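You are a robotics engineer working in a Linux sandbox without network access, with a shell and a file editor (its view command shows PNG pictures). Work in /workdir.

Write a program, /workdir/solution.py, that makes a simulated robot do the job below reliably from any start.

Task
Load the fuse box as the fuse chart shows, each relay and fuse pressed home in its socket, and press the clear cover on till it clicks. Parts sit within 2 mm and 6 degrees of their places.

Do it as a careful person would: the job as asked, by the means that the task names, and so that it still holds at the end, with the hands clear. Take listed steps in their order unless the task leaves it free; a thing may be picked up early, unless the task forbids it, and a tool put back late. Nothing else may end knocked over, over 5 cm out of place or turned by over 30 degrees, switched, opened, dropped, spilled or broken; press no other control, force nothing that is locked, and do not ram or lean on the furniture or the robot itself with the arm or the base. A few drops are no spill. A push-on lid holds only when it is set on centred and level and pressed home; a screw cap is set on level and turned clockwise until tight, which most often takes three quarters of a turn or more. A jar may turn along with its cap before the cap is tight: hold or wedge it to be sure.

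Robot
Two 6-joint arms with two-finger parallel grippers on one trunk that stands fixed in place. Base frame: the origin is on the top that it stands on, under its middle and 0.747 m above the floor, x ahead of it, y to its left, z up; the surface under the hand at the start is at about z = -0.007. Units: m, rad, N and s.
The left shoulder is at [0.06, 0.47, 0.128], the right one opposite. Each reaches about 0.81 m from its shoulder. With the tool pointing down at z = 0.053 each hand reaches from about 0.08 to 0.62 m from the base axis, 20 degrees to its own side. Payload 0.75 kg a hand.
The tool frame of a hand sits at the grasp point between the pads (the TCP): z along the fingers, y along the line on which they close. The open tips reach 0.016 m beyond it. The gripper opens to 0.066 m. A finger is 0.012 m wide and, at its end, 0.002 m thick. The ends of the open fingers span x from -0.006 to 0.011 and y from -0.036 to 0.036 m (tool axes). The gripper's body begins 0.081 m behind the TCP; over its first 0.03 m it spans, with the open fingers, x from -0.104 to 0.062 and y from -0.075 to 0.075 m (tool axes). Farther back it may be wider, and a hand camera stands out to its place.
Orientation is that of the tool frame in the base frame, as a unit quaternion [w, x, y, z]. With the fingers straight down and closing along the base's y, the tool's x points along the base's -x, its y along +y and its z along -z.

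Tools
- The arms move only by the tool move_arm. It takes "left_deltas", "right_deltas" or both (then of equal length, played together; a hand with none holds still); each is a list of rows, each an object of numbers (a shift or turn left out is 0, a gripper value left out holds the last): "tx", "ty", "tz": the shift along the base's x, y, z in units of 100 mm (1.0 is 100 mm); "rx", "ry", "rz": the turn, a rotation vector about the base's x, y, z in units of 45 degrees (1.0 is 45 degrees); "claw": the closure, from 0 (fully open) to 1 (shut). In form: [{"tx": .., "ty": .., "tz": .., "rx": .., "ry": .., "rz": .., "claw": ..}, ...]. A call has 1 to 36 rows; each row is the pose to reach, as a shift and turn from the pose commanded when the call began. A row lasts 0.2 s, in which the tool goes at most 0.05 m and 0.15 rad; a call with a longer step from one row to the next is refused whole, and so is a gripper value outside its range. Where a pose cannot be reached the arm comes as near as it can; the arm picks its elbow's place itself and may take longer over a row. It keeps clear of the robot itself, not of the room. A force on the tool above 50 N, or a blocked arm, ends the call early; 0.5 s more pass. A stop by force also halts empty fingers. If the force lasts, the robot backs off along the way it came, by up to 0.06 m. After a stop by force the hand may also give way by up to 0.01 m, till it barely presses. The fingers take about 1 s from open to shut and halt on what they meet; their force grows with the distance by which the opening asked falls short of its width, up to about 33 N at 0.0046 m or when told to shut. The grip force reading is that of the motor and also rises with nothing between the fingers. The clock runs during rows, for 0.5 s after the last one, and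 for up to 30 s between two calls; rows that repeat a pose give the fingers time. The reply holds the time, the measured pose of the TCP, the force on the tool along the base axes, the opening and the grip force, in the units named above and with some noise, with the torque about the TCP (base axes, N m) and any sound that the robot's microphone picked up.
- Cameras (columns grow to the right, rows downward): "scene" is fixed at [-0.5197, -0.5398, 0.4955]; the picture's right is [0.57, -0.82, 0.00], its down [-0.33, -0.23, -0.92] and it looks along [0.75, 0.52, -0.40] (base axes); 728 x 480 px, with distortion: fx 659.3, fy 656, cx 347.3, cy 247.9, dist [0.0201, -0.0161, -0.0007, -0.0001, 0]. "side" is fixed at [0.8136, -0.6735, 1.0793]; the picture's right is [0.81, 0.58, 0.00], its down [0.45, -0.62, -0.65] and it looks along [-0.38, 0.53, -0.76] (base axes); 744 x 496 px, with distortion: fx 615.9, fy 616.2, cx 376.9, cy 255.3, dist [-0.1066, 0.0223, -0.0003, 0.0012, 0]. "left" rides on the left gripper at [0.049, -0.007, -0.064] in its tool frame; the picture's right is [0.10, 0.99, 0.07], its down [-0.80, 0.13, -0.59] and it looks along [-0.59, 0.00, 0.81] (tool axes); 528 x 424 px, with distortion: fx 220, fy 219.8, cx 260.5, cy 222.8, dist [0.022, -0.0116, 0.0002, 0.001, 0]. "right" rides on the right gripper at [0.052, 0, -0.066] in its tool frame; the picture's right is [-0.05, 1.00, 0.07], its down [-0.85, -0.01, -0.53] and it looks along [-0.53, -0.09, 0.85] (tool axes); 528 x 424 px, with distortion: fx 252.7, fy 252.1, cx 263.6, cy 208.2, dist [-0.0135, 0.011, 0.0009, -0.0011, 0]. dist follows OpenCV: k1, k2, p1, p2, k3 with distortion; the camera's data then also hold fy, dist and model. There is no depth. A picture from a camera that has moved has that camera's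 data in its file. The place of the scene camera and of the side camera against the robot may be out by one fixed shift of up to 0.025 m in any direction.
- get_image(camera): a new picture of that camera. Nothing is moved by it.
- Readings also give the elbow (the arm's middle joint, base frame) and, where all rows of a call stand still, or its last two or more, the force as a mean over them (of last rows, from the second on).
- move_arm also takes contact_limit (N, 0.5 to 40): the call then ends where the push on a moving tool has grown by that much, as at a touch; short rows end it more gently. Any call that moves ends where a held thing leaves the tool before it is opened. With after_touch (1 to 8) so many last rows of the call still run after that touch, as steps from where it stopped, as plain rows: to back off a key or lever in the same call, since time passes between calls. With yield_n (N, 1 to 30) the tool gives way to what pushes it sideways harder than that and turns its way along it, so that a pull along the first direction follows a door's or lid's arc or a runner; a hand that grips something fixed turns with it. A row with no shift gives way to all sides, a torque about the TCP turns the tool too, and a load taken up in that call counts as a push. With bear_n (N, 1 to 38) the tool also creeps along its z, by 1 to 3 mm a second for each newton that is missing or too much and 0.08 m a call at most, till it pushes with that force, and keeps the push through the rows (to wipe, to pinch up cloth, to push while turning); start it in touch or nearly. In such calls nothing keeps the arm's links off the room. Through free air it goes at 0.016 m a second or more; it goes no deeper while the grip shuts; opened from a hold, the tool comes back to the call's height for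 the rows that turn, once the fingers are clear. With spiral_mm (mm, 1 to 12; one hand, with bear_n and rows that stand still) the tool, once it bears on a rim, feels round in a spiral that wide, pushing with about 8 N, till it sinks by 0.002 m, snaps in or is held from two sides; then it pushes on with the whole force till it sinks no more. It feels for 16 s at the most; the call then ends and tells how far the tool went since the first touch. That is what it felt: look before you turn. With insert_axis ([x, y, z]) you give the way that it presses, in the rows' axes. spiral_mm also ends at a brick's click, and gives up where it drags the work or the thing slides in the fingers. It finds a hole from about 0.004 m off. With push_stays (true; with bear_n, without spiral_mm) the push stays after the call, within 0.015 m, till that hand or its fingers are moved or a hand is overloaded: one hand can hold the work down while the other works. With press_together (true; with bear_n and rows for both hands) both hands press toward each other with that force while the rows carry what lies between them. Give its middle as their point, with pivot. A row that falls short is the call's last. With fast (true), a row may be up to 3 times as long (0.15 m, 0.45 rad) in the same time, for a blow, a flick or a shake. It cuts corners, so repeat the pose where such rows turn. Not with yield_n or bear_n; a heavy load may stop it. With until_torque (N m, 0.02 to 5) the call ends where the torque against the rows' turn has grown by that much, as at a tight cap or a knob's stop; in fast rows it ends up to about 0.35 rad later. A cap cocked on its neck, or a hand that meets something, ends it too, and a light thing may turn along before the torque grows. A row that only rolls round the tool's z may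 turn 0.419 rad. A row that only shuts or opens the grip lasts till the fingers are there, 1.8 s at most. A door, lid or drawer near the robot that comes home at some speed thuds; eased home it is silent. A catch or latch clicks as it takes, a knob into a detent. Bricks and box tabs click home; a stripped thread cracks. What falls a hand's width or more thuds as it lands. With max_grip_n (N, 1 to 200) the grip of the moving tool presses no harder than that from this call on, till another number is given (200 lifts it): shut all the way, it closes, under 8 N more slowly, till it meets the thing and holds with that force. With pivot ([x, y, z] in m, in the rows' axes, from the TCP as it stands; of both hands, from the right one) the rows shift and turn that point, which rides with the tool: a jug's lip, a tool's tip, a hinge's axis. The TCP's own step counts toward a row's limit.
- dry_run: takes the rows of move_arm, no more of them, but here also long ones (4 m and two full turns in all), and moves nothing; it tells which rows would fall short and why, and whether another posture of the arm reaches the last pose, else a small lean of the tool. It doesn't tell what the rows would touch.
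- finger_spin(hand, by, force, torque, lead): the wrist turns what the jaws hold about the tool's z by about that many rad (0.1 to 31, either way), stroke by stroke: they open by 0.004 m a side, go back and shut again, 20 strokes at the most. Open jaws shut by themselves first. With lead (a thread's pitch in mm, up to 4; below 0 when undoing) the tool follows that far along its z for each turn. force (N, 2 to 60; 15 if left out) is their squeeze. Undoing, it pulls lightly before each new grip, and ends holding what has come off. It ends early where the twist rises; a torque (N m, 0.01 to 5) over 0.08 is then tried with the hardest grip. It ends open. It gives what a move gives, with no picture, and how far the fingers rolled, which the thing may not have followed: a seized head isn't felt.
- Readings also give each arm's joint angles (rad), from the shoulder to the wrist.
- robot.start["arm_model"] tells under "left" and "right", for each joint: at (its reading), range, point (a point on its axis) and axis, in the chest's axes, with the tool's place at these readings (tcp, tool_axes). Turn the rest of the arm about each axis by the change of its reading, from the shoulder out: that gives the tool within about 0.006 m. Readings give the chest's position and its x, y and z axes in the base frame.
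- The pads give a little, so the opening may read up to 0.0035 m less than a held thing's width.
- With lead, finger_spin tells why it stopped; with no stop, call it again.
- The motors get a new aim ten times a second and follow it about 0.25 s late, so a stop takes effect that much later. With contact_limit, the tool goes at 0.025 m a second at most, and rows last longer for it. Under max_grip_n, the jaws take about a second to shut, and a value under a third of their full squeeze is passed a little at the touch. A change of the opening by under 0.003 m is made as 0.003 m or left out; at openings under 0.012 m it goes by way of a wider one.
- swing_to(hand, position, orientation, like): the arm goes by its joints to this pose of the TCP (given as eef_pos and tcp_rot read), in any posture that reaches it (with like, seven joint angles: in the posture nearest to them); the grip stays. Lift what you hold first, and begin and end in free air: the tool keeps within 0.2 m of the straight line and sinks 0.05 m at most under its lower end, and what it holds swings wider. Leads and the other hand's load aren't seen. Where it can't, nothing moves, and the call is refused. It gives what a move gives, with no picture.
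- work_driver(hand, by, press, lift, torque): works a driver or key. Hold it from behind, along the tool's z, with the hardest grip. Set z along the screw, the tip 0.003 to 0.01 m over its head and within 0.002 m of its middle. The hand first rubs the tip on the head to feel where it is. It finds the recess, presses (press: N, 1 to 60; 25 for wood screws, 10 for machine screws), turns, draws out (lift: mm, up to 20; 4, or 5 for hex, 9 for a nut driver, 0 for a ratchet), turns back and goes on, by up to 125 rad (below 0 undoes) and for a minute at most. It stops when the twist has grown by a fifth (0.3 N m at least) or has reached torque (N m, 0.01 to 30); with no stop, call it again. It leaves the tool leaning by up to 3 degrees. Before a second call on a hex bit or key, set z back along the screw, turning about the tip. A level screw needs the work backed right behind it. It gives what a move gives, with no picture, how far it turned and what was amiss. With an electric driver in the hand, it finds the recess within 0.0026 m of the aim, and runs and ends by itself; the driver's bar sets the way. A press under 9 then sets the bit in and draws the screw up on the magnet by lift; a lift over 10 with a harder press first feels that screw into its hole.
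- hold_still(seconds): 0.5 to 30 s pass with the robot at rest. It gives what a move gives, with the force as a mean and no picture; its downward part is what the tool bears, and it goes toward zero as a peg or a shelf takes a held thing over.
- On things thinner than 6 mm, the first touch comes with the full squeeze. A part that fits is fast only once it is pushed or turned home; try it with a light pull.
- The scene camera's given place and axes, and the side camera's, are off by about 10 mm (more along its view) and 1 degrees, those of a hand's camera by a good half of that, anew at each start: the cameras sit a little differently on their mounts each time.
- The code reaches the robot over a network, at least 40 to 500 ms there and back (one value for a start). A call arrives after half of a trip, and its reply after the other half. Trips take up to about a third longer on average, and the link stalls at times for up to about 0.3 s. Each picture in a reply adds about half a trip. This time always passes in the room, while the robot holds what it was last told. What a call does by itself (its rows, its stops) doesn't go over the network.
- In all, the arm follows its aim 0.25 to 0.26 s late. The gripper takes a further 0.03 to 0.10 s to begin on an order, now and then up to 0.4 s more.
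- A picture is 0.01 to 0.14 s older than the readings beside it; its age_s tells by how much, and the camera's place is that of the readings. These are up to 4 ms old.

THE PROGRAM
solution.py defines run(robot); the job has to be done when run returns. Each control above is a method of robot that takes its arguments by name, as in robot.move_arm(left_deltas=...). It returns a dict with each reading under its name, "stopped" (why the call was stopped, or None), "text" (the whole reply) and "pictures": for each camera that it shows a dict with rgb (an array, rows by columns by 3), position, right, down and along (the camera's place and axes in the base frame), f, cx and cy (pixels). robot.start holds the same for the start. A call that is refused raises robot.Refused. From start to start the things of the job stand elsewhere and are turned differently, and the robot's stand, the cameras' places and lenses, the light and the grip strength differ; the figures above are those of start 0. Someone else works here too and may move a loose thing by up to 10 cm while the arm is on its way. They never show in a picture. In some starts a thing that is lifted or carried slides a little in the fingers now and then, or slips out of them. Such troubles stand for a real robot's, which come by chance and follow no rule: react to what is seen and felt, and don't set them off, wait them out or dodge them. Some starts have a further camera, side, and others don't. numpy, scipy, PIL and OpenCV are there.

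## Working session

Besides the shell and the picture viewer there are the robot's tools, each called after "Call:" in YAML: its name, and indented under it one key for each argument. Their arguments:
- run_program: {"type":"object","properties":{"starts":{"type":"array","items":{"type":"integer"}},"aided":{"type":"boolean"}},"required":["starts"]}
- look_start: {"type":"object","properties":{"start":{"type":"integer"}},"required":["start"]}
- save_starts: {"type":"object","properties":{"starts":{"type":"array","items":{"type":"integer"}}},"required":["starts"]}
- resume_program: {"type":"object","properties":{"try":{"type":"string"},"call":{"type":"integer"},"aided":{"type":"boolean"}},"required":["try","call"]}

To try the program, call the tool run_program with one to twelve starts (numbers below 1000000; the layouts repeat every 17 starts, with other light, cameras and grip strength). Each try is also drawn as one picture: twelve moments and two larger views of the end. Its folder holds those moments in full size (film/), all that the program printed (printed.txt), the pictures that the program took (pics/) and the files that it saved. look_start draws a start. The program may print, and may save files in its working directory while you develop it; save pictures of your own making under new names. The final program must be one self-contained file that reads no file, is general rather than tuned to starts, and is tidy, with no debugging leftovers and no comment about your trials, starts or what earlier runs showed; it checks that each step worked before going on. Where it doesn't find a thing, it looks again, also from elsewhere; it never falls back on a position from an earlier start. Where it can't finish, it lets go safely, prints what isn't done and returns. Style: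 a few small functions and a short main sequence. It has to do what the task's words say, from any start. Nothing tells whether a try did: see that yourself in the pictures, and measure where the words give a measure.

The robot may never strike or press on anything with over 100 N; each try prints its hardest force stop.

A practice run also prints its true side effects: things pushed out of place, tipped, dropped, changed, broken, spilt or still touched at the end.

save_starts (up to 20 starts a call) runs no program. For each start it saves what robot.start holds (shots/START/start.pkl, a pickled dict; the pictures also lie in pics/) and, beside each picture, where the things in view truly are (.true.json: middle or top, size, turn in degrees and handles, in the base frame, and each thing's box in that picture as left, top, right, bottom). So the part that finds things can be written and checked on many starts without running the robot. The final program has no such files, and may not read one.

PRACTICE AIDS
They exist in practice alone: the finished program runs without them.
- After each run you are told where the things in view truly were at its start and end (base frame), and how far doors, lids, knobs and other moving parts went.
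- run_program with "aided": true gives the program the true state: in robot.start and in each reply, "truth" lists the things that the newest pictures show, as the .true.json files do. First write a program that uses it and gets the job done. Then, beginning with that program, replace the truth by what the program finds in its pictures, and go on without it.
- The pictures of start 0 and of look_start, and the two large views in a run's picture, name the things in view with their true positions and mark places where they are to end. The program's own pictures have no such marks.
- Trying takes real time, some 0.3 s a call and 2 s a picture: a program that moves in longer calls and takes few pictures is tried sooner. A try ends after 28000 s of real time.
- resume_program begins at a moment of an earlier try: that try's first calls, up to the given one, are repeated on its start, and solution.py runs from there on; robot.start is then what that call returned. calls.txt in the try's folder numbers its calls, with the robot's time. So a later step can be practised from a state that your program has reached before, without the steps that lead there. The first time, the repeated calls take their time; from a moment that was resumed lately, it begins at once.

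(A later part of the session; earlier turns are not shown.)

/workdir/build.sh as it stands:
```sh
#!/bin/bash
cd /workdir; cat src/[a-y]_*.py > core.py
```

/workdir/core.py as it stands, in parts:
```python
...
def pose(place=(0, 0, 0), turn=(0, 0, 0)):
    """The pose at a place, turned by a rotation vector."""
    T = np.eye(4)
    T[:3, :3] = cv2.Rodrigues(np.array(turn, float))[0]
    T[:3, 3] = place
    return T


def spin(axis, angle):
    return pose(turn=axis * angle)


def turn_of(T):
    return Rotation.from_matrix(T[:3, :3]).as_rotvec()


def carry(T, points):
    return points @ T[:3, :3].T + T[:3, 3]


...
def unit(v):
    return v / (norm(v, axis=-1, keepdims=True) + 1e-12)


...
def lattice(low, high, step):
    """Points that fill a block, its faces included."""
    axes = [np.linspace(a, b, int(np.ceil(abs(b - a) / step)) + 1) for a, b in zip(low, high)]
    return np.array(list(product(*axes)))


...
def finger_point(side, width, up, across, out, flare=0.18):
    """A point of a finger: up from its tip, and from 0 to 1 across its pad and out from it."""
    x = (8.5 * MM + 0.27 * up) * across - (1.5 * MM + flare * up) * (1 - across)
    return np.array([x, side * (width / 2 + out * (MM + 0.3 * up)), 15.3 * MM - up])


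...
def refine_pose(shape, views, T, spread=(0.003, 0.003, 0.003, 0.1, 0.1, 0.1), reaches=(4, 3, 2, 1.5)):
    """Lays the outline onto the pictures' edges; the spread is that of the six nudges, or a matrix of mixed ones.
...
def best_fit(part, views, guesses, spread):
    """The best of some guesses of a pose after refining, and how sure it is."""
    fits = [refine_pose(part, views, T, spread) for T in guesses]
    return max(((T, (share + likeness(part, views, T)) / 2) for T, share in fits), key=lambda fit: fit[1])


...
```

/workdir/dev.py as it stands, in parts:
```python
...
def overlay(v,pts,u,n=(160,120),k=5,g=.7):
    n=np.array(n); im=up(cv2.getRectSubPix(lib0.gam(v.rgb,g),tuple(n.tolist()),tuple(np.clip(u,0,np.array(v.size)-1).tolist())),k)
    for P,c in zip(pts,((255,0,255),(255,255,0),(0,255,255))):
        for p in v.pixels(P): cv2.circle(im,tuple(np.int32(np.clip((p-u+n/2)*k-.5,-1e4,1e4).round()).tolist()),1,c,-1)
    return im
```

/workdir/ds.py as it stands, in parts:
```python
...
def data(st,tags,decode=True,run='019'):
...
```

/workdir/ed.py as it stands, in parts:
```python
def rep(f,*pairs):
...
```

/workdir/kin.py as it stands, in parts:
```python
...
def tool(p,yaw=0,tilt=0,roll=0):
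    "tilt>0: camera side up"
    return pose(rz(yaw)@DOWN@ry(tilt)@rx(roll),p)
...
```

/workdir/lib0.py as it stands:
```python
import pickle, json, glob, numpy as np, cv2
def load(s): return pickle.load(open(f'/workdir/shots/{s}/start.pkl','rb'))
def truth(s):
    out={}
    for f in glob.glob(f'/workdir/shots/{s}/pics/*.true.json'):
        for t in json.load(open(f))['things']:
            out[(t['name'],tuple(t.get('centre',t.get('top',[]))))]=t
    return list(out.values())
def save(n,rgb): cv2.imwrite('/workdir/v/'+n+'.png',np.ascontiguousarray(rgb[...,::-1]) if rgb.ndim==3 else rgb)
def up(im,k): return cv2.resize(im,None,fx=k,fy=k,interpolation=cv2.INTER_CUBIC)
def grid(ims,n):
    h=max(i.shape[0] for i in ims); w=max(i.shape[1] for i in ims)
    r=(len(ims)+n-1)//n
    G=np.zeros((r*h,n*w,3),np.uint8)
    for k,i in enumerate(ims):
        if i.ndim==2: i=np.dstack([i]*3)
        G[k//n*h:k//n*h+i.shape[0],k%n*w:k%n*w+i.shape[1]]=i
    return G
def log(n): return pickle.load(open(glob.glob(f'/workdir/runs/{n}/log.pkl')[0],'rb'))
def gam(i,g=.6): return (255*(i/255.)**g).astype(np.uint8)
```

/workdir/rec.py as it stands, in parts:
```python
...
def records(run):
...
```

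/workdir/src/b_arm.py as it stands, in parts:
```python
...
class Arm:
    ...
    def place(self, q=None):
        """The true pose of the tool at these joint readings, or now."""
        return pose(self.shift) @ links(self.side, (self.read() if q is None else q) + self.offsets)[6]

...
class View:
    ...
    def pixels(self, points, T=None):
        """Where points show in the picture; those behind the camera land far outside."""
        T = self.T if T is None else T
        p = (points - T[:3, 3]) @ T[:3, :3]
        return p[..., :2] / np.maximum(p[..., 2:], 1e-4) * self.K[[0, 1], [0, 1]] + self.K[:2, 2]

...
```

View /workdir/v/p.png

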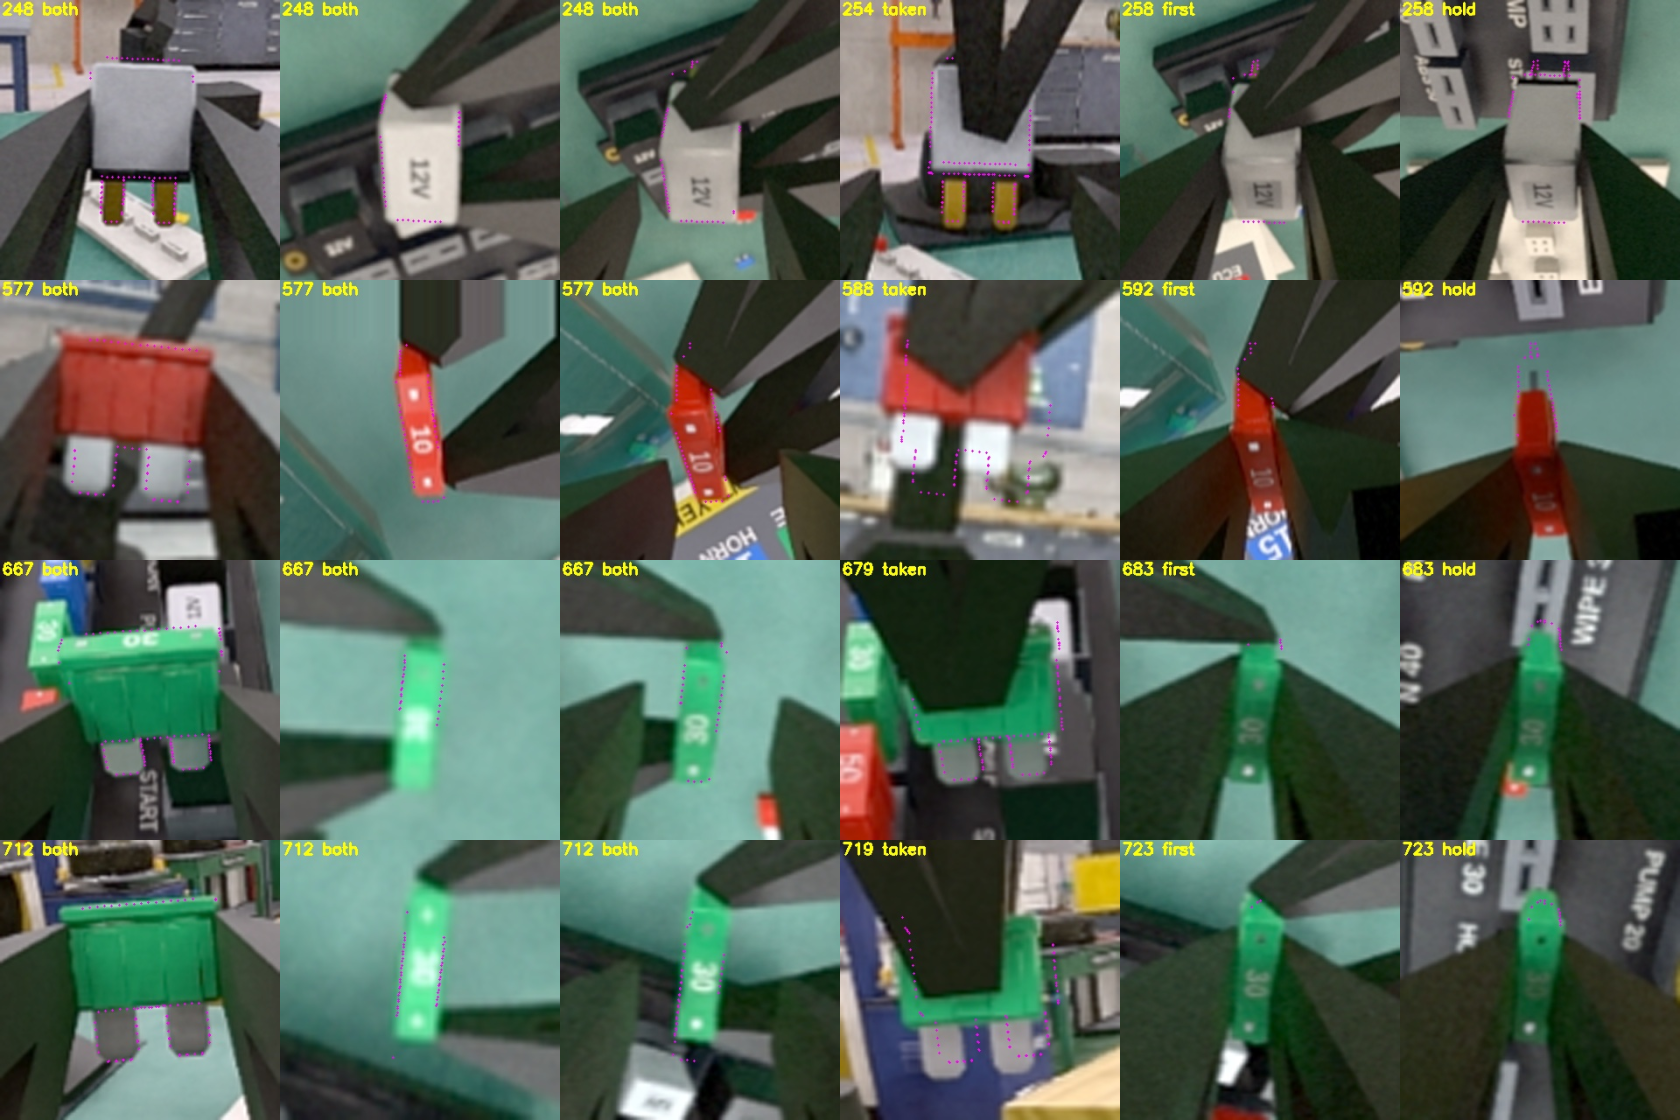

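```bash
cd /workdir && export OMP_NUM_THREADS=1 && cat rd.py ds.py; cat > a.py <<'E'
from dev import *
for n,(name,kw,r) in enumerate(records('023_start9')):
    if 468<=n<=484 and name!='get_image':
        if isinstance(r,str): print(n,name,'REFUSED',r[:200]); continue
        if name=='dry_run': print(n,name,r['text'][:100]); continue
        d=kw.get('left_deltas',[{}])[-1]
        print(n,name,len(kw.get('left_deltas',[])),[round(d.get(k,0)*100,1) for k in('tx','ty','tz')],np.array(r['left_eef_pos'])*1e3,r['left_contact_force'],[l[:330] for l in r['text'].split('\n') if 'reach' in l or 'stopped' in l])
    if n>484: break
E
python a.py
```

```text
"rd.py run hand a b: readings"
from dev import *
import glob
run,hand=sys.argv[1:3]; lo,hi=map(int,sys.argv[3:5])
cks=sorted(int(f.split('/s')[-1][:-4]) for f in glob.glob('runs/%s/s[0-9]*.pkl'%run)); ck=max([c for c in cks if c<=lo] or cks[:1])
b=pickle.load(open('runs/%s/s%d.pkl'%(run,ck),'rb')); arm=[a for a in b.arms if a.name==hand][0]; sp=b.space()
f=open('runs/%s/rec.pkl'%run,'rb'); n=-1
while n<hi:
    name,kw,r=pickle.load(f); n+=1
    if name=='start': n=kw.get('n',0)
    if n>=lo and isinstance(r,dict) and 'left_eef_pos' in r and (hand+'_deltas' in kw or kw.get('hand')==hand):
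        arm.reply=r; T=arm.place(); H=carry(T,HAND_POINTS); g=H[:,2]-sp.maps[0][cell_of(H)]
        print(n,name[:4],len(kw.get(hand+'_deltas',[])),'tip',(carry(T,TIP)*1e3-Z*b.table*1e3).round(0),'lean %.0f'%np.degrees(np.arccos(-T[2,2])),'w %.0f'%(arm.width()*1e3),'F',arm.reading('contact_force').round(0),'M',arm.reading('wrist_torque').round(1),'gap %.0f'%(g.min()*1e3),(H[g.argmin()]*1e3).round(0),r.get('heard') or '',(r['stopped'] or '')[:60],*([arm.read().round(2)] if len(sys.argv)>5 else []))
"data set of views from /tmp/rp"
from dev import *
import glob
def data(st,tags,decode=True,run='019'):
    d='019_start%d'%st if run=='019' else None
    f=open('/tmp/rp/%s/data.pkl'%d if d else 'runs/%s_start%d/data.pkl'%(run,st),'rb')
    b=pickle.load(open(min(glob.glob('/workdir/runs/%s_start%d/s[0-9]*.pkl'%(run,st)),key=lambda s:(len(s),s)),'rb')); A={a.name:a for a in b.arms}
    while True:
        try: e=pickle.load(f)
        except Exception: return
        if e['tag'] not in tags: continue
        V=[]
        for d in e['views']:
            v=View.__new__(View); v.__dict__.update(d); v.arm=A[d.get('hand',e['arm'])]; v.labels=None
            if decode: v.rgb=cv2.imdecode(v.rgb,1)
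            V.append(v)
        e['views']=V; e['bench']=b; e['arm']=A[e['arm']]
        e['thing']=p=[p for p in (*b.parts,b.cover) if np.allclose(p.socket,e['socket'])][0]; e['true']=None
        if isinstance(p,Part) and e['truth']:
            c=Z*(p.size[2]-p.blade)/2; ts=[t for t in e['truth'] if t['name'].startswith(p.kind)]
            if ts:
                t=min(ts,key=lambda t:norm(carry(e['G'],np.array(t['centre']))-carry(e['T'],c))); e['true']=carry(e['G'],np.array(t['centre'])); e['t']=t; e['c']=c
                if norm(e['true']-carry(e['T'],c))>.025: e['true']=None
        yield e
468 dry_run left hand would fall short: row 6, 7 (row 6: the arm would meet the robot's body; short by 0.035 m a
469 dry_run left hand would fall short: row 7 (row 7: the arm would meet the robot's body; short by 0.007 m and 
470 dry_run every row is in reach
471 move_arm 16 [-26.3, 63.6, -3.0] [269.4 404.2  58.9] [5.1, 1.4, 0.3] []
472 move_arm 8 [-9.7, 1.3, -37.6] [263.7 406.3  29.8] [1.6, 1.2, 3.7] ["left hand out of reach, approached as far as the arm can: row 7 (row 7: the arm would meet the robot's body; short by 0.007 m and 0.0 rad)"]
473 swing_to 0 [0, 0, 0] [263.6 406.3  29.8] [0.4, -0.1, 0.6] []
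474 move_arm 3 [-5.4, -1.5, -9.8] [263.5 406.6  28.5] [0.2, 1.4, 3.3] ["left hand out of reach, approached as far as the arm can: row 2 (row 2: the arm would meet the robot's body; short by 0.008 m and 0.017 rad)"]
475 swing_to 0 [0, 0, 0] [263.4 406.6  28.4] [-0.7, 0.2, 0.4] []
476 move_arm 3 [-5.6, -3.2, -8.5] [262.3 405.5  25.8] [0.3, -0.6, 2.4] ["left hand out of reach, approached as far as the arm can: row 2 (row 2: the arm would meet the robot's body; short by 0.005 m and 0.0 rad)"]
477 swing_to 0 [0, 0, 0] [262.  405.2  25.9] [-1.0, 0.7, 1.2] []
478 move_arm 3 [-3.8, -0.1, -5.7] [262.1 405.5  25.7] [2.2, -0.6, 0.5] ["left hand out of reach, approached as far as the arm can: row 2 (row 2: the arm would meet the robot's body; short by 0.005 m and 0.0 rad)"]
479 swing_to 0 [0, 0, 0] [262.1 405.5  25.7] [2.1, -0.4, 0.1] []
481 move_arm 4 [6.4, -2.3, -17.1] [263.9 404.   14. ] [-1.6, 3.5, 4.3] ['stopped in row 4 (left hand): the force on the tool passed its limit at 56 N (the readings are from after the stop); the commanded pose is now the measured one']
482 swing_to 0 [0, 0, 0] [263.9 404.   14. ] [-0.6, 3.2, 3.9] []
483 move_arm 10 [3.1, 0.7, 54.9] [263.3 404.   64.9] [-1.3, -0.3, -5.0] []
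484 move_arm 12 [51.9, -0.1, -8.5] [315.9 405.   58. ] [-6.7, -0.6, 0.4] []
```

```bash
cd /workdir && export OMP_NUM_THREADS=1 && cat ed.py && python - <<'E'
from ed import rep
rep('e','''LYING = spin(X, np.pi / 2)
''','''class Fingers:
    """The ends of a hand's fingers, as the other hand's camera sees them."""

    def __init__(self, width):
        self.ends = np.array([finger_point(side, width, up, *corner) for side in (-1, 1) for up in (0, 0.03)
                              for corner in ((0, 0), (0, 1), (1, 1), (1, 0))]).reshape(2, 2, 4, 3)

    def outline(self, view, T):
        rows = [(a + t * (b - a), unit(b - a), unit(a + t * (b - a) - middle))
                for tip, top in self.ends for t in np.linspace(0.1, 0.8, 8)
                for ends, middle in ((top, tip.mean(0) * (1 - t) + top.mean(0) * t), (tip[::-1], top.mean(0))) for a, b in zip(tip, ends)]
        points, along, outward = np.transpose(rows, (1, 0, 2)) @ T[:3, :3].T
        hulls = [cv2.convexHull(np.float32(view.pixels(carry(T, end.reshape(-1, 3))))) for end in self.ends]
        keep = [max(cv2.pointPolygonTest(hull, uv, True) for hull in hulls) < 0.1 for uv in view.pixels(points + T[:3, 3])]
        return points[keep] + T[:3, 3], along[keep], outward[keep]


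LYING = spin(X, np.pi / 2)
''')
E
./build.sh; cat > a.py <<'E'
from ds import *
ims=[]
for st in (9,12):
    E=list(data(st,['taken','hold'],run='023'))
    for e,h in zip(E,E[1:]):
        if e['tag']!='taken': continue
        v=e['views'][0]; tool,w=v.others[0]; p=e['thing']; held=inv(tool)@e['T']; F=Fingers(w)
        fits=[refine_pose(F,[v],tool@pose(s),(0.002,)*3+(0.01,)*3,(5,3,2,1.5)) for s in lattice((-.002,0,-.002),(.002,0,.002),.002)]
        T,share=max(fits,key=lambda f:f[1]); D=inv(tool)@T
        v.others=[(T,w)]
        P,sure=best_fit(p,[v],[T@held@pose(s) for s in lattice((-.003,0,-.006),(.003,0,.003),.003)],(0.001,)*3+(0.02,)*3)
        d=inv(T@held)@P; hv=h['views'][0]; now=hv.arm.place(hv.q)@inv(T)@P
        tr=(carry(inv(now),h['true'])-h['c'])*1e3 if h['true'] is not None else np.zeros(3)
        print(st,e['n'],p.name[:12],'%.2f'%share,(D[:3,3]*1e3).round(1),np.degrees(turn_of(D)).round(1),'%.2f'%sure,(d[:3,3]*1e3).round(1),np.degrees(turn_of(d)).round(1),'true',tr.round(1))
        u=v.pixels(carry(P,p.centre)); ims.append(overlay(v,[p.outline(v,P)[0],F.outline(v,T)[0]],u,(120,120),2.5))
save('p',grid(ims,6))
E
python a.py
```

```text
def rep(f,*pairs):
    import glob
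    f=glob.glob('/workdir/src/%s_*.py'%f)[0]; s=open(f).read()
    for a,b in zip(pairs[::2],pairs[1::2]):
        if isinstance(a,tuple):
            i=s.index(a[0]); j=s.index(a[1],i+1) if a[1] else len(s); s=s[:i]+b+s[j:]
        else:
            assert s.count(a)==1,(s.count(a),a); s=s.replace(a,b)
    open(f,'w').write(s)
9 111 black power  0.30 [-2.9 -0.2  0.9] [ 0.2 -0.   0.1] 0.71 [-1.3  1.5  0.5] [-0.3 -1.2  0.5] true [ 1.9 -1.7 -1.5]
9 157 grey micro r 0.61 [ 0.7  2.  -5. ] [-0.1 -0.   0.1] 0.77 [ 0.2 -0.9 -7.1] [-0.5 -0.3  0.1] true [1.2 0.7 6.1]
9 204 black power  0.63 [-1.8 -0.2  3.5] [-0.  0. -0.] 0.67 [-0.2  0.7  1.9] [ 0.3  0.3 -0.3] true [-1.8 -0.9 -3.4]
9 254 grey micro r 0.69 [ 1.5 -0.2 -0.3] [-0.   0.1  0. ] 0.72 [ 1.   0.3 -1.5] [ 0.5 -0.5  0.2] true [0.5 0.7 0.2]
9 321 black power  0.52 [-1.6  2.7  1.1] [-0.4 -0.1 -0. ] 0.51 [-2.6 -1.8 -0. ] [-0.  -0.2  0.2] true [ 3.7  3.  -0.8]
9 435 orange large 0.69 [-2.1 -0.5  1.4] [-0.   0.1 -0. ] 0.49 [ 3.2 -0.1  1.4] [0.  0.1 0.1] true [ 0.2  0.2 -1.2]
9 518 yellow large 0.72 [-2.3 -0.6  0.3] [-0.   0.1 -0.1] 0.65 [ 1.5 -0.5  1.5] [0.1 0.3 0. ] true [0.2 0.7 0.3]
9 572 blue large f 0.53 [-1.3  0.1  1.1] [-0.   0.1  0. ] 0.54 [-0.8 -1.   0.6] [ 0.  -0.2 -0.1] true [ 1.6  1.1 -0.7]
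9 635 green large  0.76 [-1.7  0.5 -3.1] [-0. -0. -0.] 0.59 [ 0.4 -0.7 -3.4] [ 0.   0.2 -0. ] true [1.  1.4 2.8]
9 680 red large fu 0.62 [-1.2 -0.6  1.2] [-0. -0. -0.] 0.39 [ 1.4 -0.7  1.4] [-0.1  0.3 -0.1] true [-0.6  0.7 -0.6]
12 114 black power  0.59 [ 1.1  0.2 -4. ] [0.1 0.  0. ] 0.78 [ 1.5  1.1 -3.6] [-0.4  0.2 -0.6] true [-1.5 -1.7  3.9]
12 160 grey micro r 0.62 [ 1.   0.7 -2.5] [0. 0. 0.] 0.80 [ 3.1  0.3 -0.7] [ 0.3  0.8 -1.1] true [-4.9 -0.6  1. ]
12 209 black power  0.46 [-3.3  0.9 -2.4] [-0. -0. -0.] 0.69 [-3.1 -0.2 -1.9] [-0.1  0.4 -0.1] true [1.6 1.1 0.8]
12 256 grey micro r 0.62 [-1.8  0.7  2.4] [0. 0. 0.] 0.69 [-2.  -0.5  1.9] [ 0.6  0.3 -0.4] true [ 0.8  0.4 -1.3]
12 298 black power  0.63 [ 0.7 -0.7 -0.5] [-0.1 -0.   0. ] 0.66 [ 1.2  1.3 -1.4] [ 0.1  0.1 -1.5] true [-1.5  0.1  0.1]
12 358 orange large 0.79 [-0.9  1.5  2.2] [-0.   0.1 -0. ] 0.52 [-1.5 -1.2  1.5] [-0.2 -0.4 -0.1] true [ 0.1  1.8 -0.3]
12 437 blue large f 0.69 [-1.5  0.4  2.1] [-0.   0.1  0. ] 0.52 [-2.  -0.2  1.2] [-0.  -0.2  0.1] true [ 0.5 -0.1 -1.8]
12 524 red large fu 0.57 [-2.9  0.1  2.2] [-0. -0. -0.] 0.73 [-2.4  0.7  3.8] [ 0.1  0.8 -0.1] true [ 1.2  0.5 -1.4]
12 588 red small fu 0.66 [-2.3 -0.3  2. ] [ 0.   0.1 -0. ] 0.60 [-0.   0.2  3.8] [ 0.  -0.2 -0. ] true [-3.6  0.7 -0. ]
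12 627 red small fu 0.72 [-3.3  0.1 -1.6] [-0. -0.  0.] 0.71 [-3.4  0.  -1.7] [-0.1 -0.5 -0. ] true [ 1.9 -1.3 -0.7]
12 679 green small  0.70 [ 2.5 -0.3  0.5] [ 0.  0. -0.] 0.40 [-1.8  0.2  0.1] [-0.1 -0.2  0. ] true [ 1.7 -0.9 -2.1]
12 719 green small  0.72 [ 3.2 -0.7  2.2] [-0.   0.  -0.1] 0.25 [-3.6 -0.1  0.2] [-0.   0.3  0. ] true [ 3.1 -0.2 -4.3]
12 761 green small  0.69 [ 2.2 -0.5  4.7] [-0.  -0.2 -0. ] 0.15 [ 2.9 -0.2  1.2] [ 0.1 -0.1  0.1] true [-4.1 -1.1 -4.2]
12 803 blue small f 0.66 [-3.8  0.5 -1.8] [ 0.  0. -0.] 0.74 [-2.8  0.1 -2. ] [-0.1 -0.4  0.1] true [ 2.  -0.7 -0.9]
12 869 tan small fu 0.58 [-1.9 -0.4  2.7] [-0. -0.  0.] 0.73 [-3.   0.4 -3.3] [-0.1  0.6 -0. ] true [ 0.7 -0.2  0.1]
12 912 yellow small 0.78 [ 1.  -0.2  1.8] [ 0.   0.1 -0. ] 0.47 [-1.  -0.6  1.7] [-0.   0.7 -0.1] true [ 0.3  1.  -0.6]
12 956 red small fu 0.59 [-3.2 -0.2  0.5] [ 0.   0.2 -0.1] 0.61 [-2.7  0.  -6.5] [ 0.  -0.5  0. ] true [0. 0. 0.]
```

View /workdir/v/p.png

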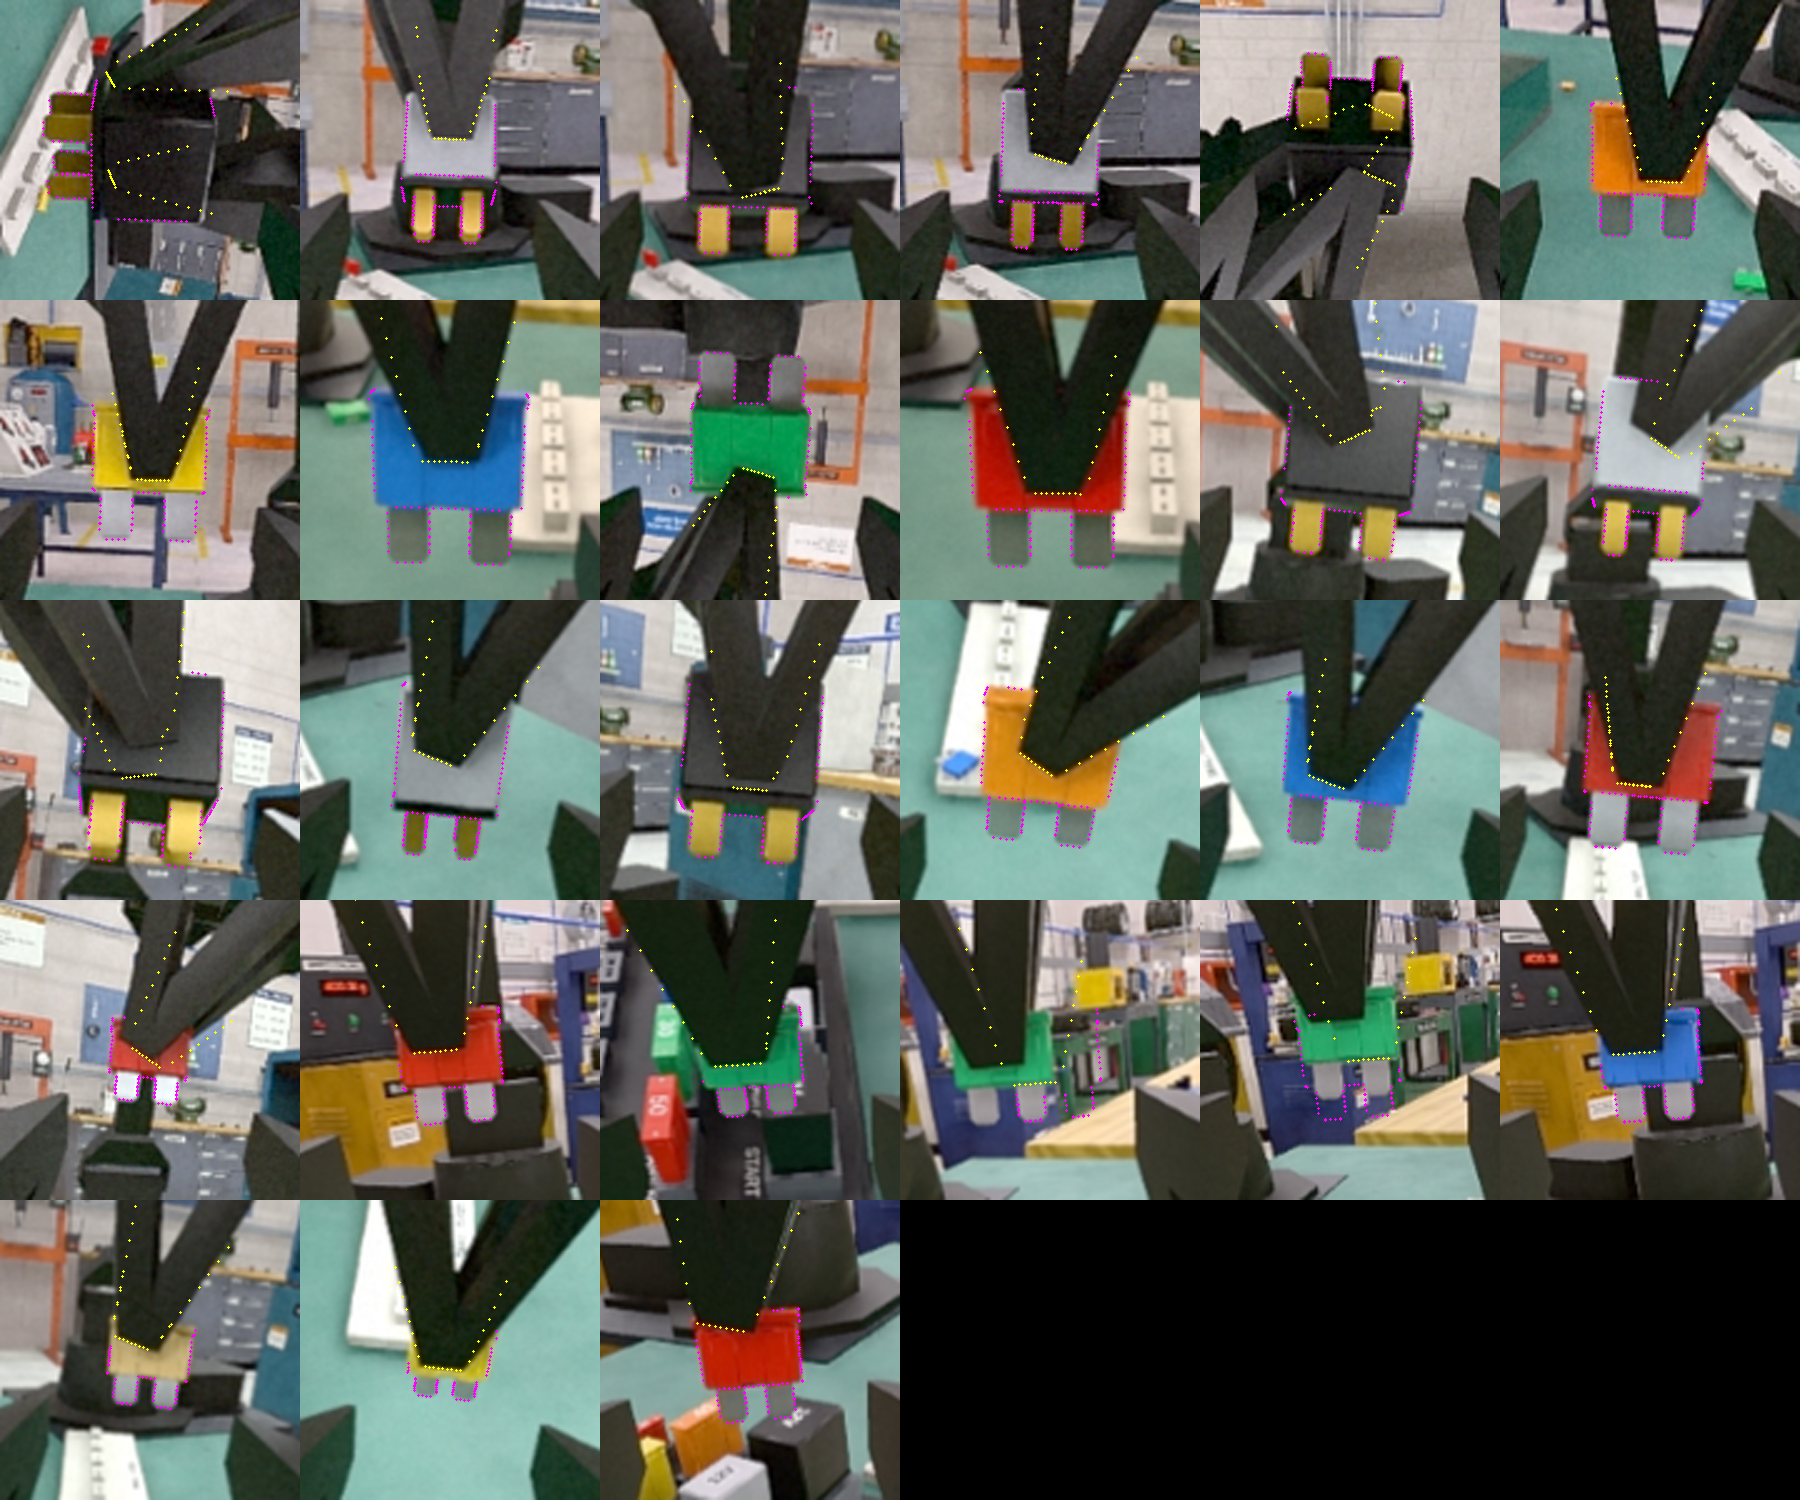

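```bash
cd /workdir && export OMP_NUM_THREADS=1 && python - <<'E'
from ed import rep
rep('e','finger_point(side, width, up, *corner)','finger_point(side, width, up, *corner, flare=0.44)')
E
./build.sh; cat > a.py <<'E'
from ds import *
ims=[]
for st in (9,12):
    E=list(data(st,['taken','hold'],run='023'))
    for e,h in zip(E,E[1:]):
        if e['tag']!='taken': continue
        v=e['views'][0]; tool,w=v.others[0]; p=e['thing']; held=inv(tool)@e['T']; F=Fingers(w)
        T,share=refine_pose(F,[v],tool,(0.001,)*3+(0.01,)*3,(5,3,2,1.5)); D=inv(tool)@T
        P,sure=best_fit(p,[v],[tool@held@pose(s) for s in lattice((-.003,0,-.006),(.003,0,.003),.003)],(0.001,)*3+(0.02,)*3)
        d=inv(tool@held)@P; hv=h['views'][0]; now=hv.arm.place(hv.q)@inv(tool)@P;  now2=hv.arm.place(hv.q)@inv(T)@P
        tr=[((carry(inv(N),h['true'])-h['c'])*1e3).round(1) if h['true'] is not None else '' for N in (now,now2)]
        print(st,e['n'],p.name[:8],'%.2f'%share,(D[:3,3]*1e3).round(1),'%.2f'%sure,(d[:3,3]*1e3).round(1),'true',*tr)
        u=v.pixels(carry(P,p.centre)); ims.append(overlay(v,[p.outline(v,P)[0],F.outline(v,tool)[0]],u,(100,100),2))
save('p',grid(ims,9))
E
python a.py
```

```text
9 111 black po 0.33 [-0.4  0.   1.2] 0.69 [-1.3 -0.7 -1. ] true [2.  0.5 0. ] [ 1.9  0.5 -1.2]
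9 157 grey mic 0.36 [ 0.1 -0.2  0.4] 0.74 [-0.5  0.7 -2. ] true [ 1.9 -0.7  1. ] [ 1.8 -0.9  0.6]
9 204 black po 0.50 [-0.2 -0.2  2.5] 0.69 [-2.7  0.7 -1.1] true [ 0.7 -0.9 -0.4] [-0.2 -0.8 -2.7]
9 254 grey mic 0.71 [ 1.6 -0.1 -0.3] 0.73 [-0.5  0.4 -1.5] true [2.  0.6 0.3] [0.4 0.6 0.2]
9 321 black po 0.44 [ 0.6  0.7 -1.2] 0.56 [-0.6  0.1  0.5] true [ 1.6  1.1 -1.3] [ 0.5  1.9 -0.6]
9 435 orange l 0.62 [-1.  -0.3  1.3] 0.56 [1.2 0.3 0.1] true [ 2.2 -0.2  0.2] [ 1.2  0.1 -1.2]
9 518 yellow l 0.67 [-1.7  0.1  0.1] 0.63 [-0.8 -0.4  1.2] true [2.5 0.6 0.7] [0.8 0.5 0.5]
9 572 blue lar 0.66 [0.5 0.1 1.1] 0.53 [ 0.5 -0.6 -0.4] true [0.3 0.8 0.3] [-0.1  0.9 -0.8]
9 635 green la 0.69 [-0.4  1.2 -2.7] 0.57 [ 1.2 -0.5  0.2] true [ 0.2  1.2 -0.8] [-0.   2.5  1.9]
9 680 red larg 0.59 [-0.7 -0.2  1.3] 0.42 [ 0.2 -0.7 -0. ] true [0.6 0.7 0.8] [-0.1  0.9 -0.4]
12 114 black po 0.18 [-1.3 -0.1 -0.5] 0.74 [2.4 1.  0.5] true [-2.5 -1.6 -0.2] [-1.1 -1.7 -0.4]
12 160 grey mic 0.53 [-2.2  0.9 -2.3] 0.81 [0.9 0.9 1. ] true [-2.7 -1.1 -0.7] [-2.1 -0.2  2.4]
12 209 black po 0.37 [-1.7  0.4 -1.8] 0.65 [0.6 0.  0. ] true [-2.   0.9 -1.2] [0.1 1.3 0.2]
12 256 grey mic 0.66 [-0.7  0.3  2.4] 0.69 [ 0.4 -0.3 -0.1] true [-1.6  0.2  0.6] [-0.2  0.5 -1.5]
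12 298 black po 0.57 [ 0.8  0.  -0.6] 0.62 [ 1.8  1.4 -0.8] true [-2.1 -0.  -0.6] [-1.3 -0.   0.1]
12 358 orange l 0.62 [-0.2  0.6  2.4] 0.56 [ 0.4 -0.4 -0.3] true [-1.8  1.   1.5] [-0.4  1.6 -0.5]
12 437 blue lar 0.59 [-0.3  0.4  2. ] 0.51 [-0.1 -0.5 -0.7] true [-1.4  0.2  0.2] [-0.5  0.6 -1.7]
12 524 red larg 0.68 [-1.2 -0.1  2.1] 0.70 [0.5 0.8 1.6] true [-1.7  0.4  0.7] [-0.5  0.3 -1.4]
12 588 red smal 0.32 [ 2.1 -0.9  1.6] 0.60 [2.9 0.  3.3] true [-6.5  0.8  0.4] [-7.5 -0.  -2.1]
12 627 red smal 0.66 [-2.   0.6 -1.5] 0.64 [-0.1  0.1 -0.1] true [-1.4 -1.4 -2.3] [ 0.6 -0.8 -0.9]
12 679 green sm 0.78 [ 2.4 -0.4  0.4] 0.39 [ 0.8  0.7 -0.3] true [-0.8 -1.4 -1.7] [ 1.6 -1.  -2.1]
12 719 green sm 0.59 [-1.2 -0.2  2.4] 0.54 [ 2.2  0.3 -2. ] true [-2.7 -0.6 -2. ] [-1.5 -0.7 -4.4]
12 761 green sm 0.62 [-1.6  0.4 -1.1] 0.57 [0.6 0.5 0.3] true [-1.8 -1.9 -3.4] [-0.2 -1.5 -2.3]
12 803 blue sma 0.41 [ 0.1  0.4 -1.8] 0.64 [ 1.   0.2 -0.3] true [-1.8 -0.8 -2.6] [-1.9 -0.4 -0.8]
12 869 tan smal 0.76 [-0.7 -0.3  2.6] 0.79 [-0.4  0.3 -5.4] true [-1.9 -0.1  2.1] [-0.5 -0.5 -0.2]
12 912 yellow s 0.78 [ 1.2 -0.6  1.4] 0.50 [0.1 0.2 0.3] true [-0.8  0.3  0.8] [ 0.5  0.9 -0.6]
12 956 red smal 0.59 [-1.8  0.2  0.4] 0.61 [ 0.4  0.1 -6. ] true  
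```

View /workdir/v/p.png

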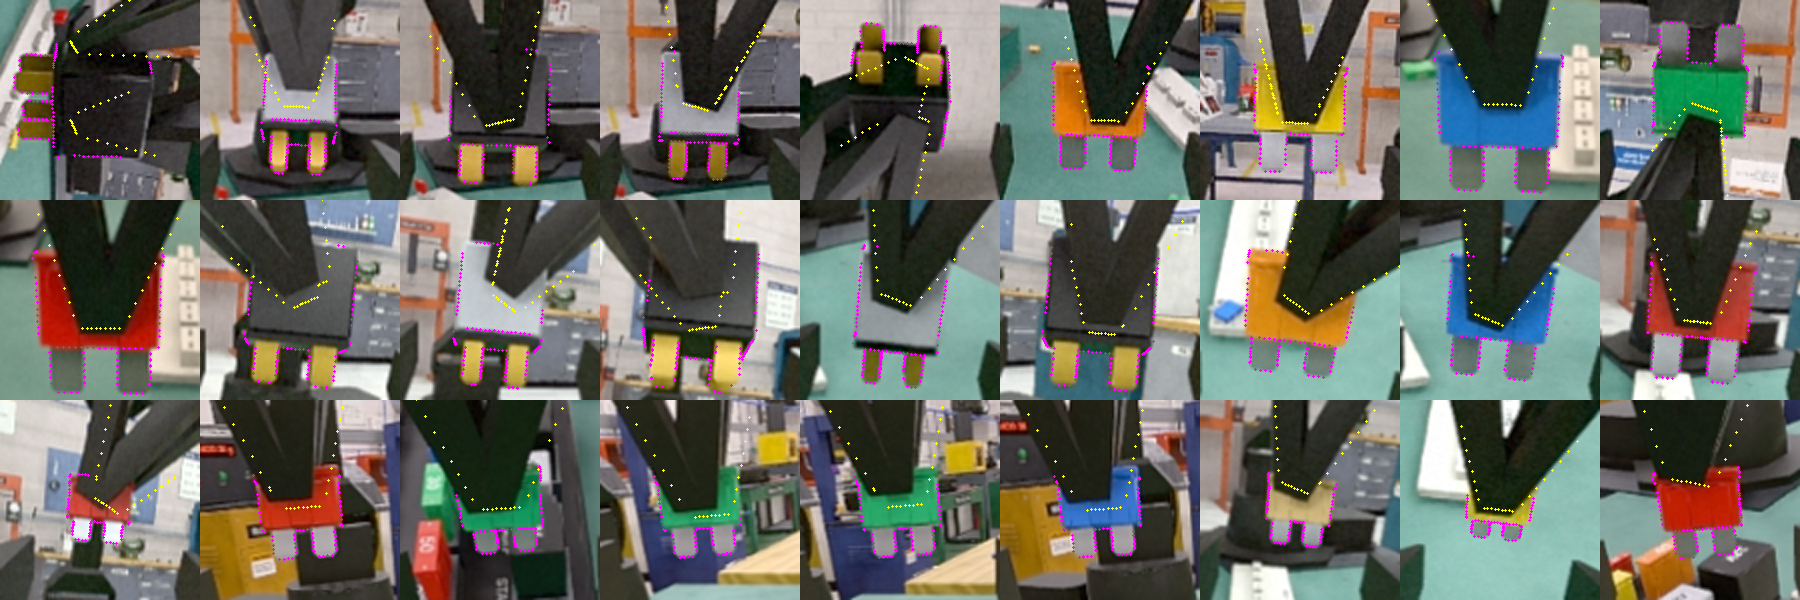

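```bash
cd /workdir && export OMP_NUM_THREADS=1 && python - <<'E'
from ed import rep
rep('e',('class Fingers:','LYING = spin(X'),'')
E
./build.sh; cat > a.py <<'E'
from ds import *
for st in (9,12):
    E=list(data(st,['both','taken','hold'],run='023'))
    for b,e,h in zip(E,E[1:],E[2:]):
        if e['tag']!='taken': continue
        v=e['views'][0]; tool,w=v.others[0]; p=e['thing']; held=inv(tool)@e['T']
        def fit(view,T,reach):
            moves=np.kron(np.eye(2),tool[:3,:3])*(0.003,1e-5,0.003,1e-4,0.05,1e-4)
            return best_fit(p,[view],[pose(tool[:3,:3]@s)@T for s in lattice((-reach,0,-reach),(reach,0,reach),.003)],moves)
        Tg,s0=fit(b['views'][0],b['T'],.003); bias=inv(b['T'])@Tg
        g=e['T']@bias; P,sure=fit(v,g,.006); d=inv(g)@P; hv=h['views'][0]
        tr=[((carry(inv(hv.arm.place(hv.q)@N),h['true'])-h['c'])*1e3).round(1) if h['true'] is not None else '' for N in (held,held@d)]
        print(st,e['n'],p.name[:8],'%.2f'%s0,(bias[:3,3]*1e3).round(1),'%.2f'%sure,(d[:3,3]*1e3).round(1),np.degrees(norm(turn_of(d))).round(1),'true',*tr)
E
python a.py
```

```text
9 111 black po 0.74 [0.  1.  0.1] 0.65 [ 0.   0.4 -0.7] 0.1 true [ 0.5 -0.1 -1. ] [ 0.5 -0.5 -0.3]
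9 157 grey mic 0.89 [-0.9  0.  -1.6] 0.71 [ 0.4  0.  -0.1] 0.8 true [ 1.4  0.  -1. ] [ 1.1  0.  -0.9]
9 204 black po 0.64 [-1.  -0.   0.6] 0.68 [-1.8  0.  -1.6] 0.7 true [-1.9 -0.3 -1.5] [-0.2 -0.3  0.1]
9 254 grey mic 0.88 [-0.3 -0.  -1. ] 0.72 [-0.2  0.  -0.5] 0.2 true [ 1.4  1.  -1.3] [ 1.6  1.  -0.8]
9 321 black po 0.70 [-0.8  0.   0.8] 0.57 [ 0.2  0.  -0.3] 0.8 true [ 1.   1.2 -0.8] [ 0.8  1.2 -0.5]
9 435 orange l 0.74 [-0.   0.  -0.1] 0.56 [1.1 0.  0. ] 0.0 true [3.4 0.1 0.2] [2.2 0.1 0.2]
9 518 yellow l 0.69 [-0.3  0.   0.2] 0.64 [-0.5 -0.   1. ] 0.6 true [1.7 0.2 1.9] [2.2 0.2 0.9]
9 572 blue lar 0.67 [0.3 0.  0.1] 0.51 [ 0.2 -0.  -0.3] 0.1 true [ 0.8  0.2 -0.1] [0.7 0.2 0.2]
9 635 green la 0.51 [ 0.  -0.   0.1] 0.55 [ 1.2 -0.  -0.1] 0.0 true [ 1.4  0.7 -0.6] [ 0.3  0.7 -0.5]
9 680 red larg 0.70 [-0.1  0.  -0.1] 0.35 [ 0.3 -0.   0.3] 0.2 true [ 0.8 -0.   0.8] [ 0.5 -0.   0.5]
12 114 black po 0.78 [ 2.5  0.  -0. ] 0.68 [-0.2  0.   0.3] 1.7 true [-0.  -0.5  0.3] [ 0.4 -0.5  0. ]
12 160 grey mic 0.70 [ 1.8 -0.   0.3] 0.78 [-0.8  0.   0.9] 1.3 true [-1.7 -0.2  0.4] [-1.1 -0.2 -0.5]
12 209 black po 0.72 [ 0.7  0.  -0.6] 0.65 [-0.  -0.   0.6] 1.3 true [-1.4  0.9 -1.1] [-1.3  0.9 -1.6]
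12 256 grey mic 0.64 [ 0.3 -0.  -0.1] 0.65 [ 0.1 -0.   0.2] 0.5 true [-1.2 -0.2  0.5] [-1.2 -0.2  0.3]
12 298 black po 0.64 [ 1.8  0.  -0.7] 0.58 [0.  0.  0.1] 0.6 true [-0.3  1.4 -1.3] [-0.3  1.4 -1.4]
12 358 orange l 0.69 [ 0.6 -0.   0. ] 0.57 [-0.2 -0.  -0.1] 0.3 true [-1.4  0.6  1.2] [-1.1  0.6  1.3]
12 437 blue lar 0.65 [-0.1  0.  -0.3] 0.52 [-0.1 -0.  -0.3] 0.0 true [-1.5 -0.3 -0.5] [-1.5 -0.3 -0.3]
12 524 red larg 0.56 [ 0.2 -0.   1.4] 0.71 [0.3 0.  0.2] 1.0 true [-1.2  1.2  2.3] [-1.6  1.2  2.1]
12 588 red smal 0.81 [ 0.7 -0.   0.6] 0.63 [ 2.1 -0.   2.6] 1.2 true [-3.6  0.9  3.7] [-5.6  0.9  1.2]
12 627 red smal 0.64 [ 0.3 -0.   0.1] 0.68 [-0.4  0.  -0.4] 0.2 true [-1.5 -1.2 -2.4] [-1.1 -1.2 -2. ]
12 679 green sm 0.66 [ 0.2 -0.  -0.2] 0.37 [ 0.6  0.  -0.4] 0.3 true [-0.  -0.7 -2. ] [-0.6 -0.7 -1.5]
12 719 green sm 0.62 [-0.1  0.   0. ] 0.53 [ 2.2 -0.  -2. ] 0.3 true [-0.5 -0.3 -4. ] [-2.8 -0.3 -2. ]
12 761 green sm 0.60 [ 0.3 -0.   0.4] 0.55 [0.4 0.  0. ] 0.1 true [-1.2 -1.4 -3.1] [-1.5 -1.4 -3.1]
12 803 blue sma 0.68 [ 0.2  0.  -0. ] 0.63 [ 0.8  0.  -0.2] 0.8 true [-0.8 -0.6 -2.9] [-1.6 -0.6 -2.7]
12 869 tan smal 0.67 [ 0.9  0.  -0.1] 0.77 [-1.3 -0.  -5.3] 1.0 true [-2.2  0.2 -3.2] [-1.   0.2  2.1]
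12 912 yellow s 0.74 [ 0.  -0.  -0.1] 0.55 [ 0.1 -0.   0.3] 1.1 true [-0.6  0.5  1.1] [-0.8  0.5  0.7]
12 956 red smal 0.68 [-0.1  0.  -0. ] 0.61 [ 0.4  0.  -6. ] 0.0 true  
```

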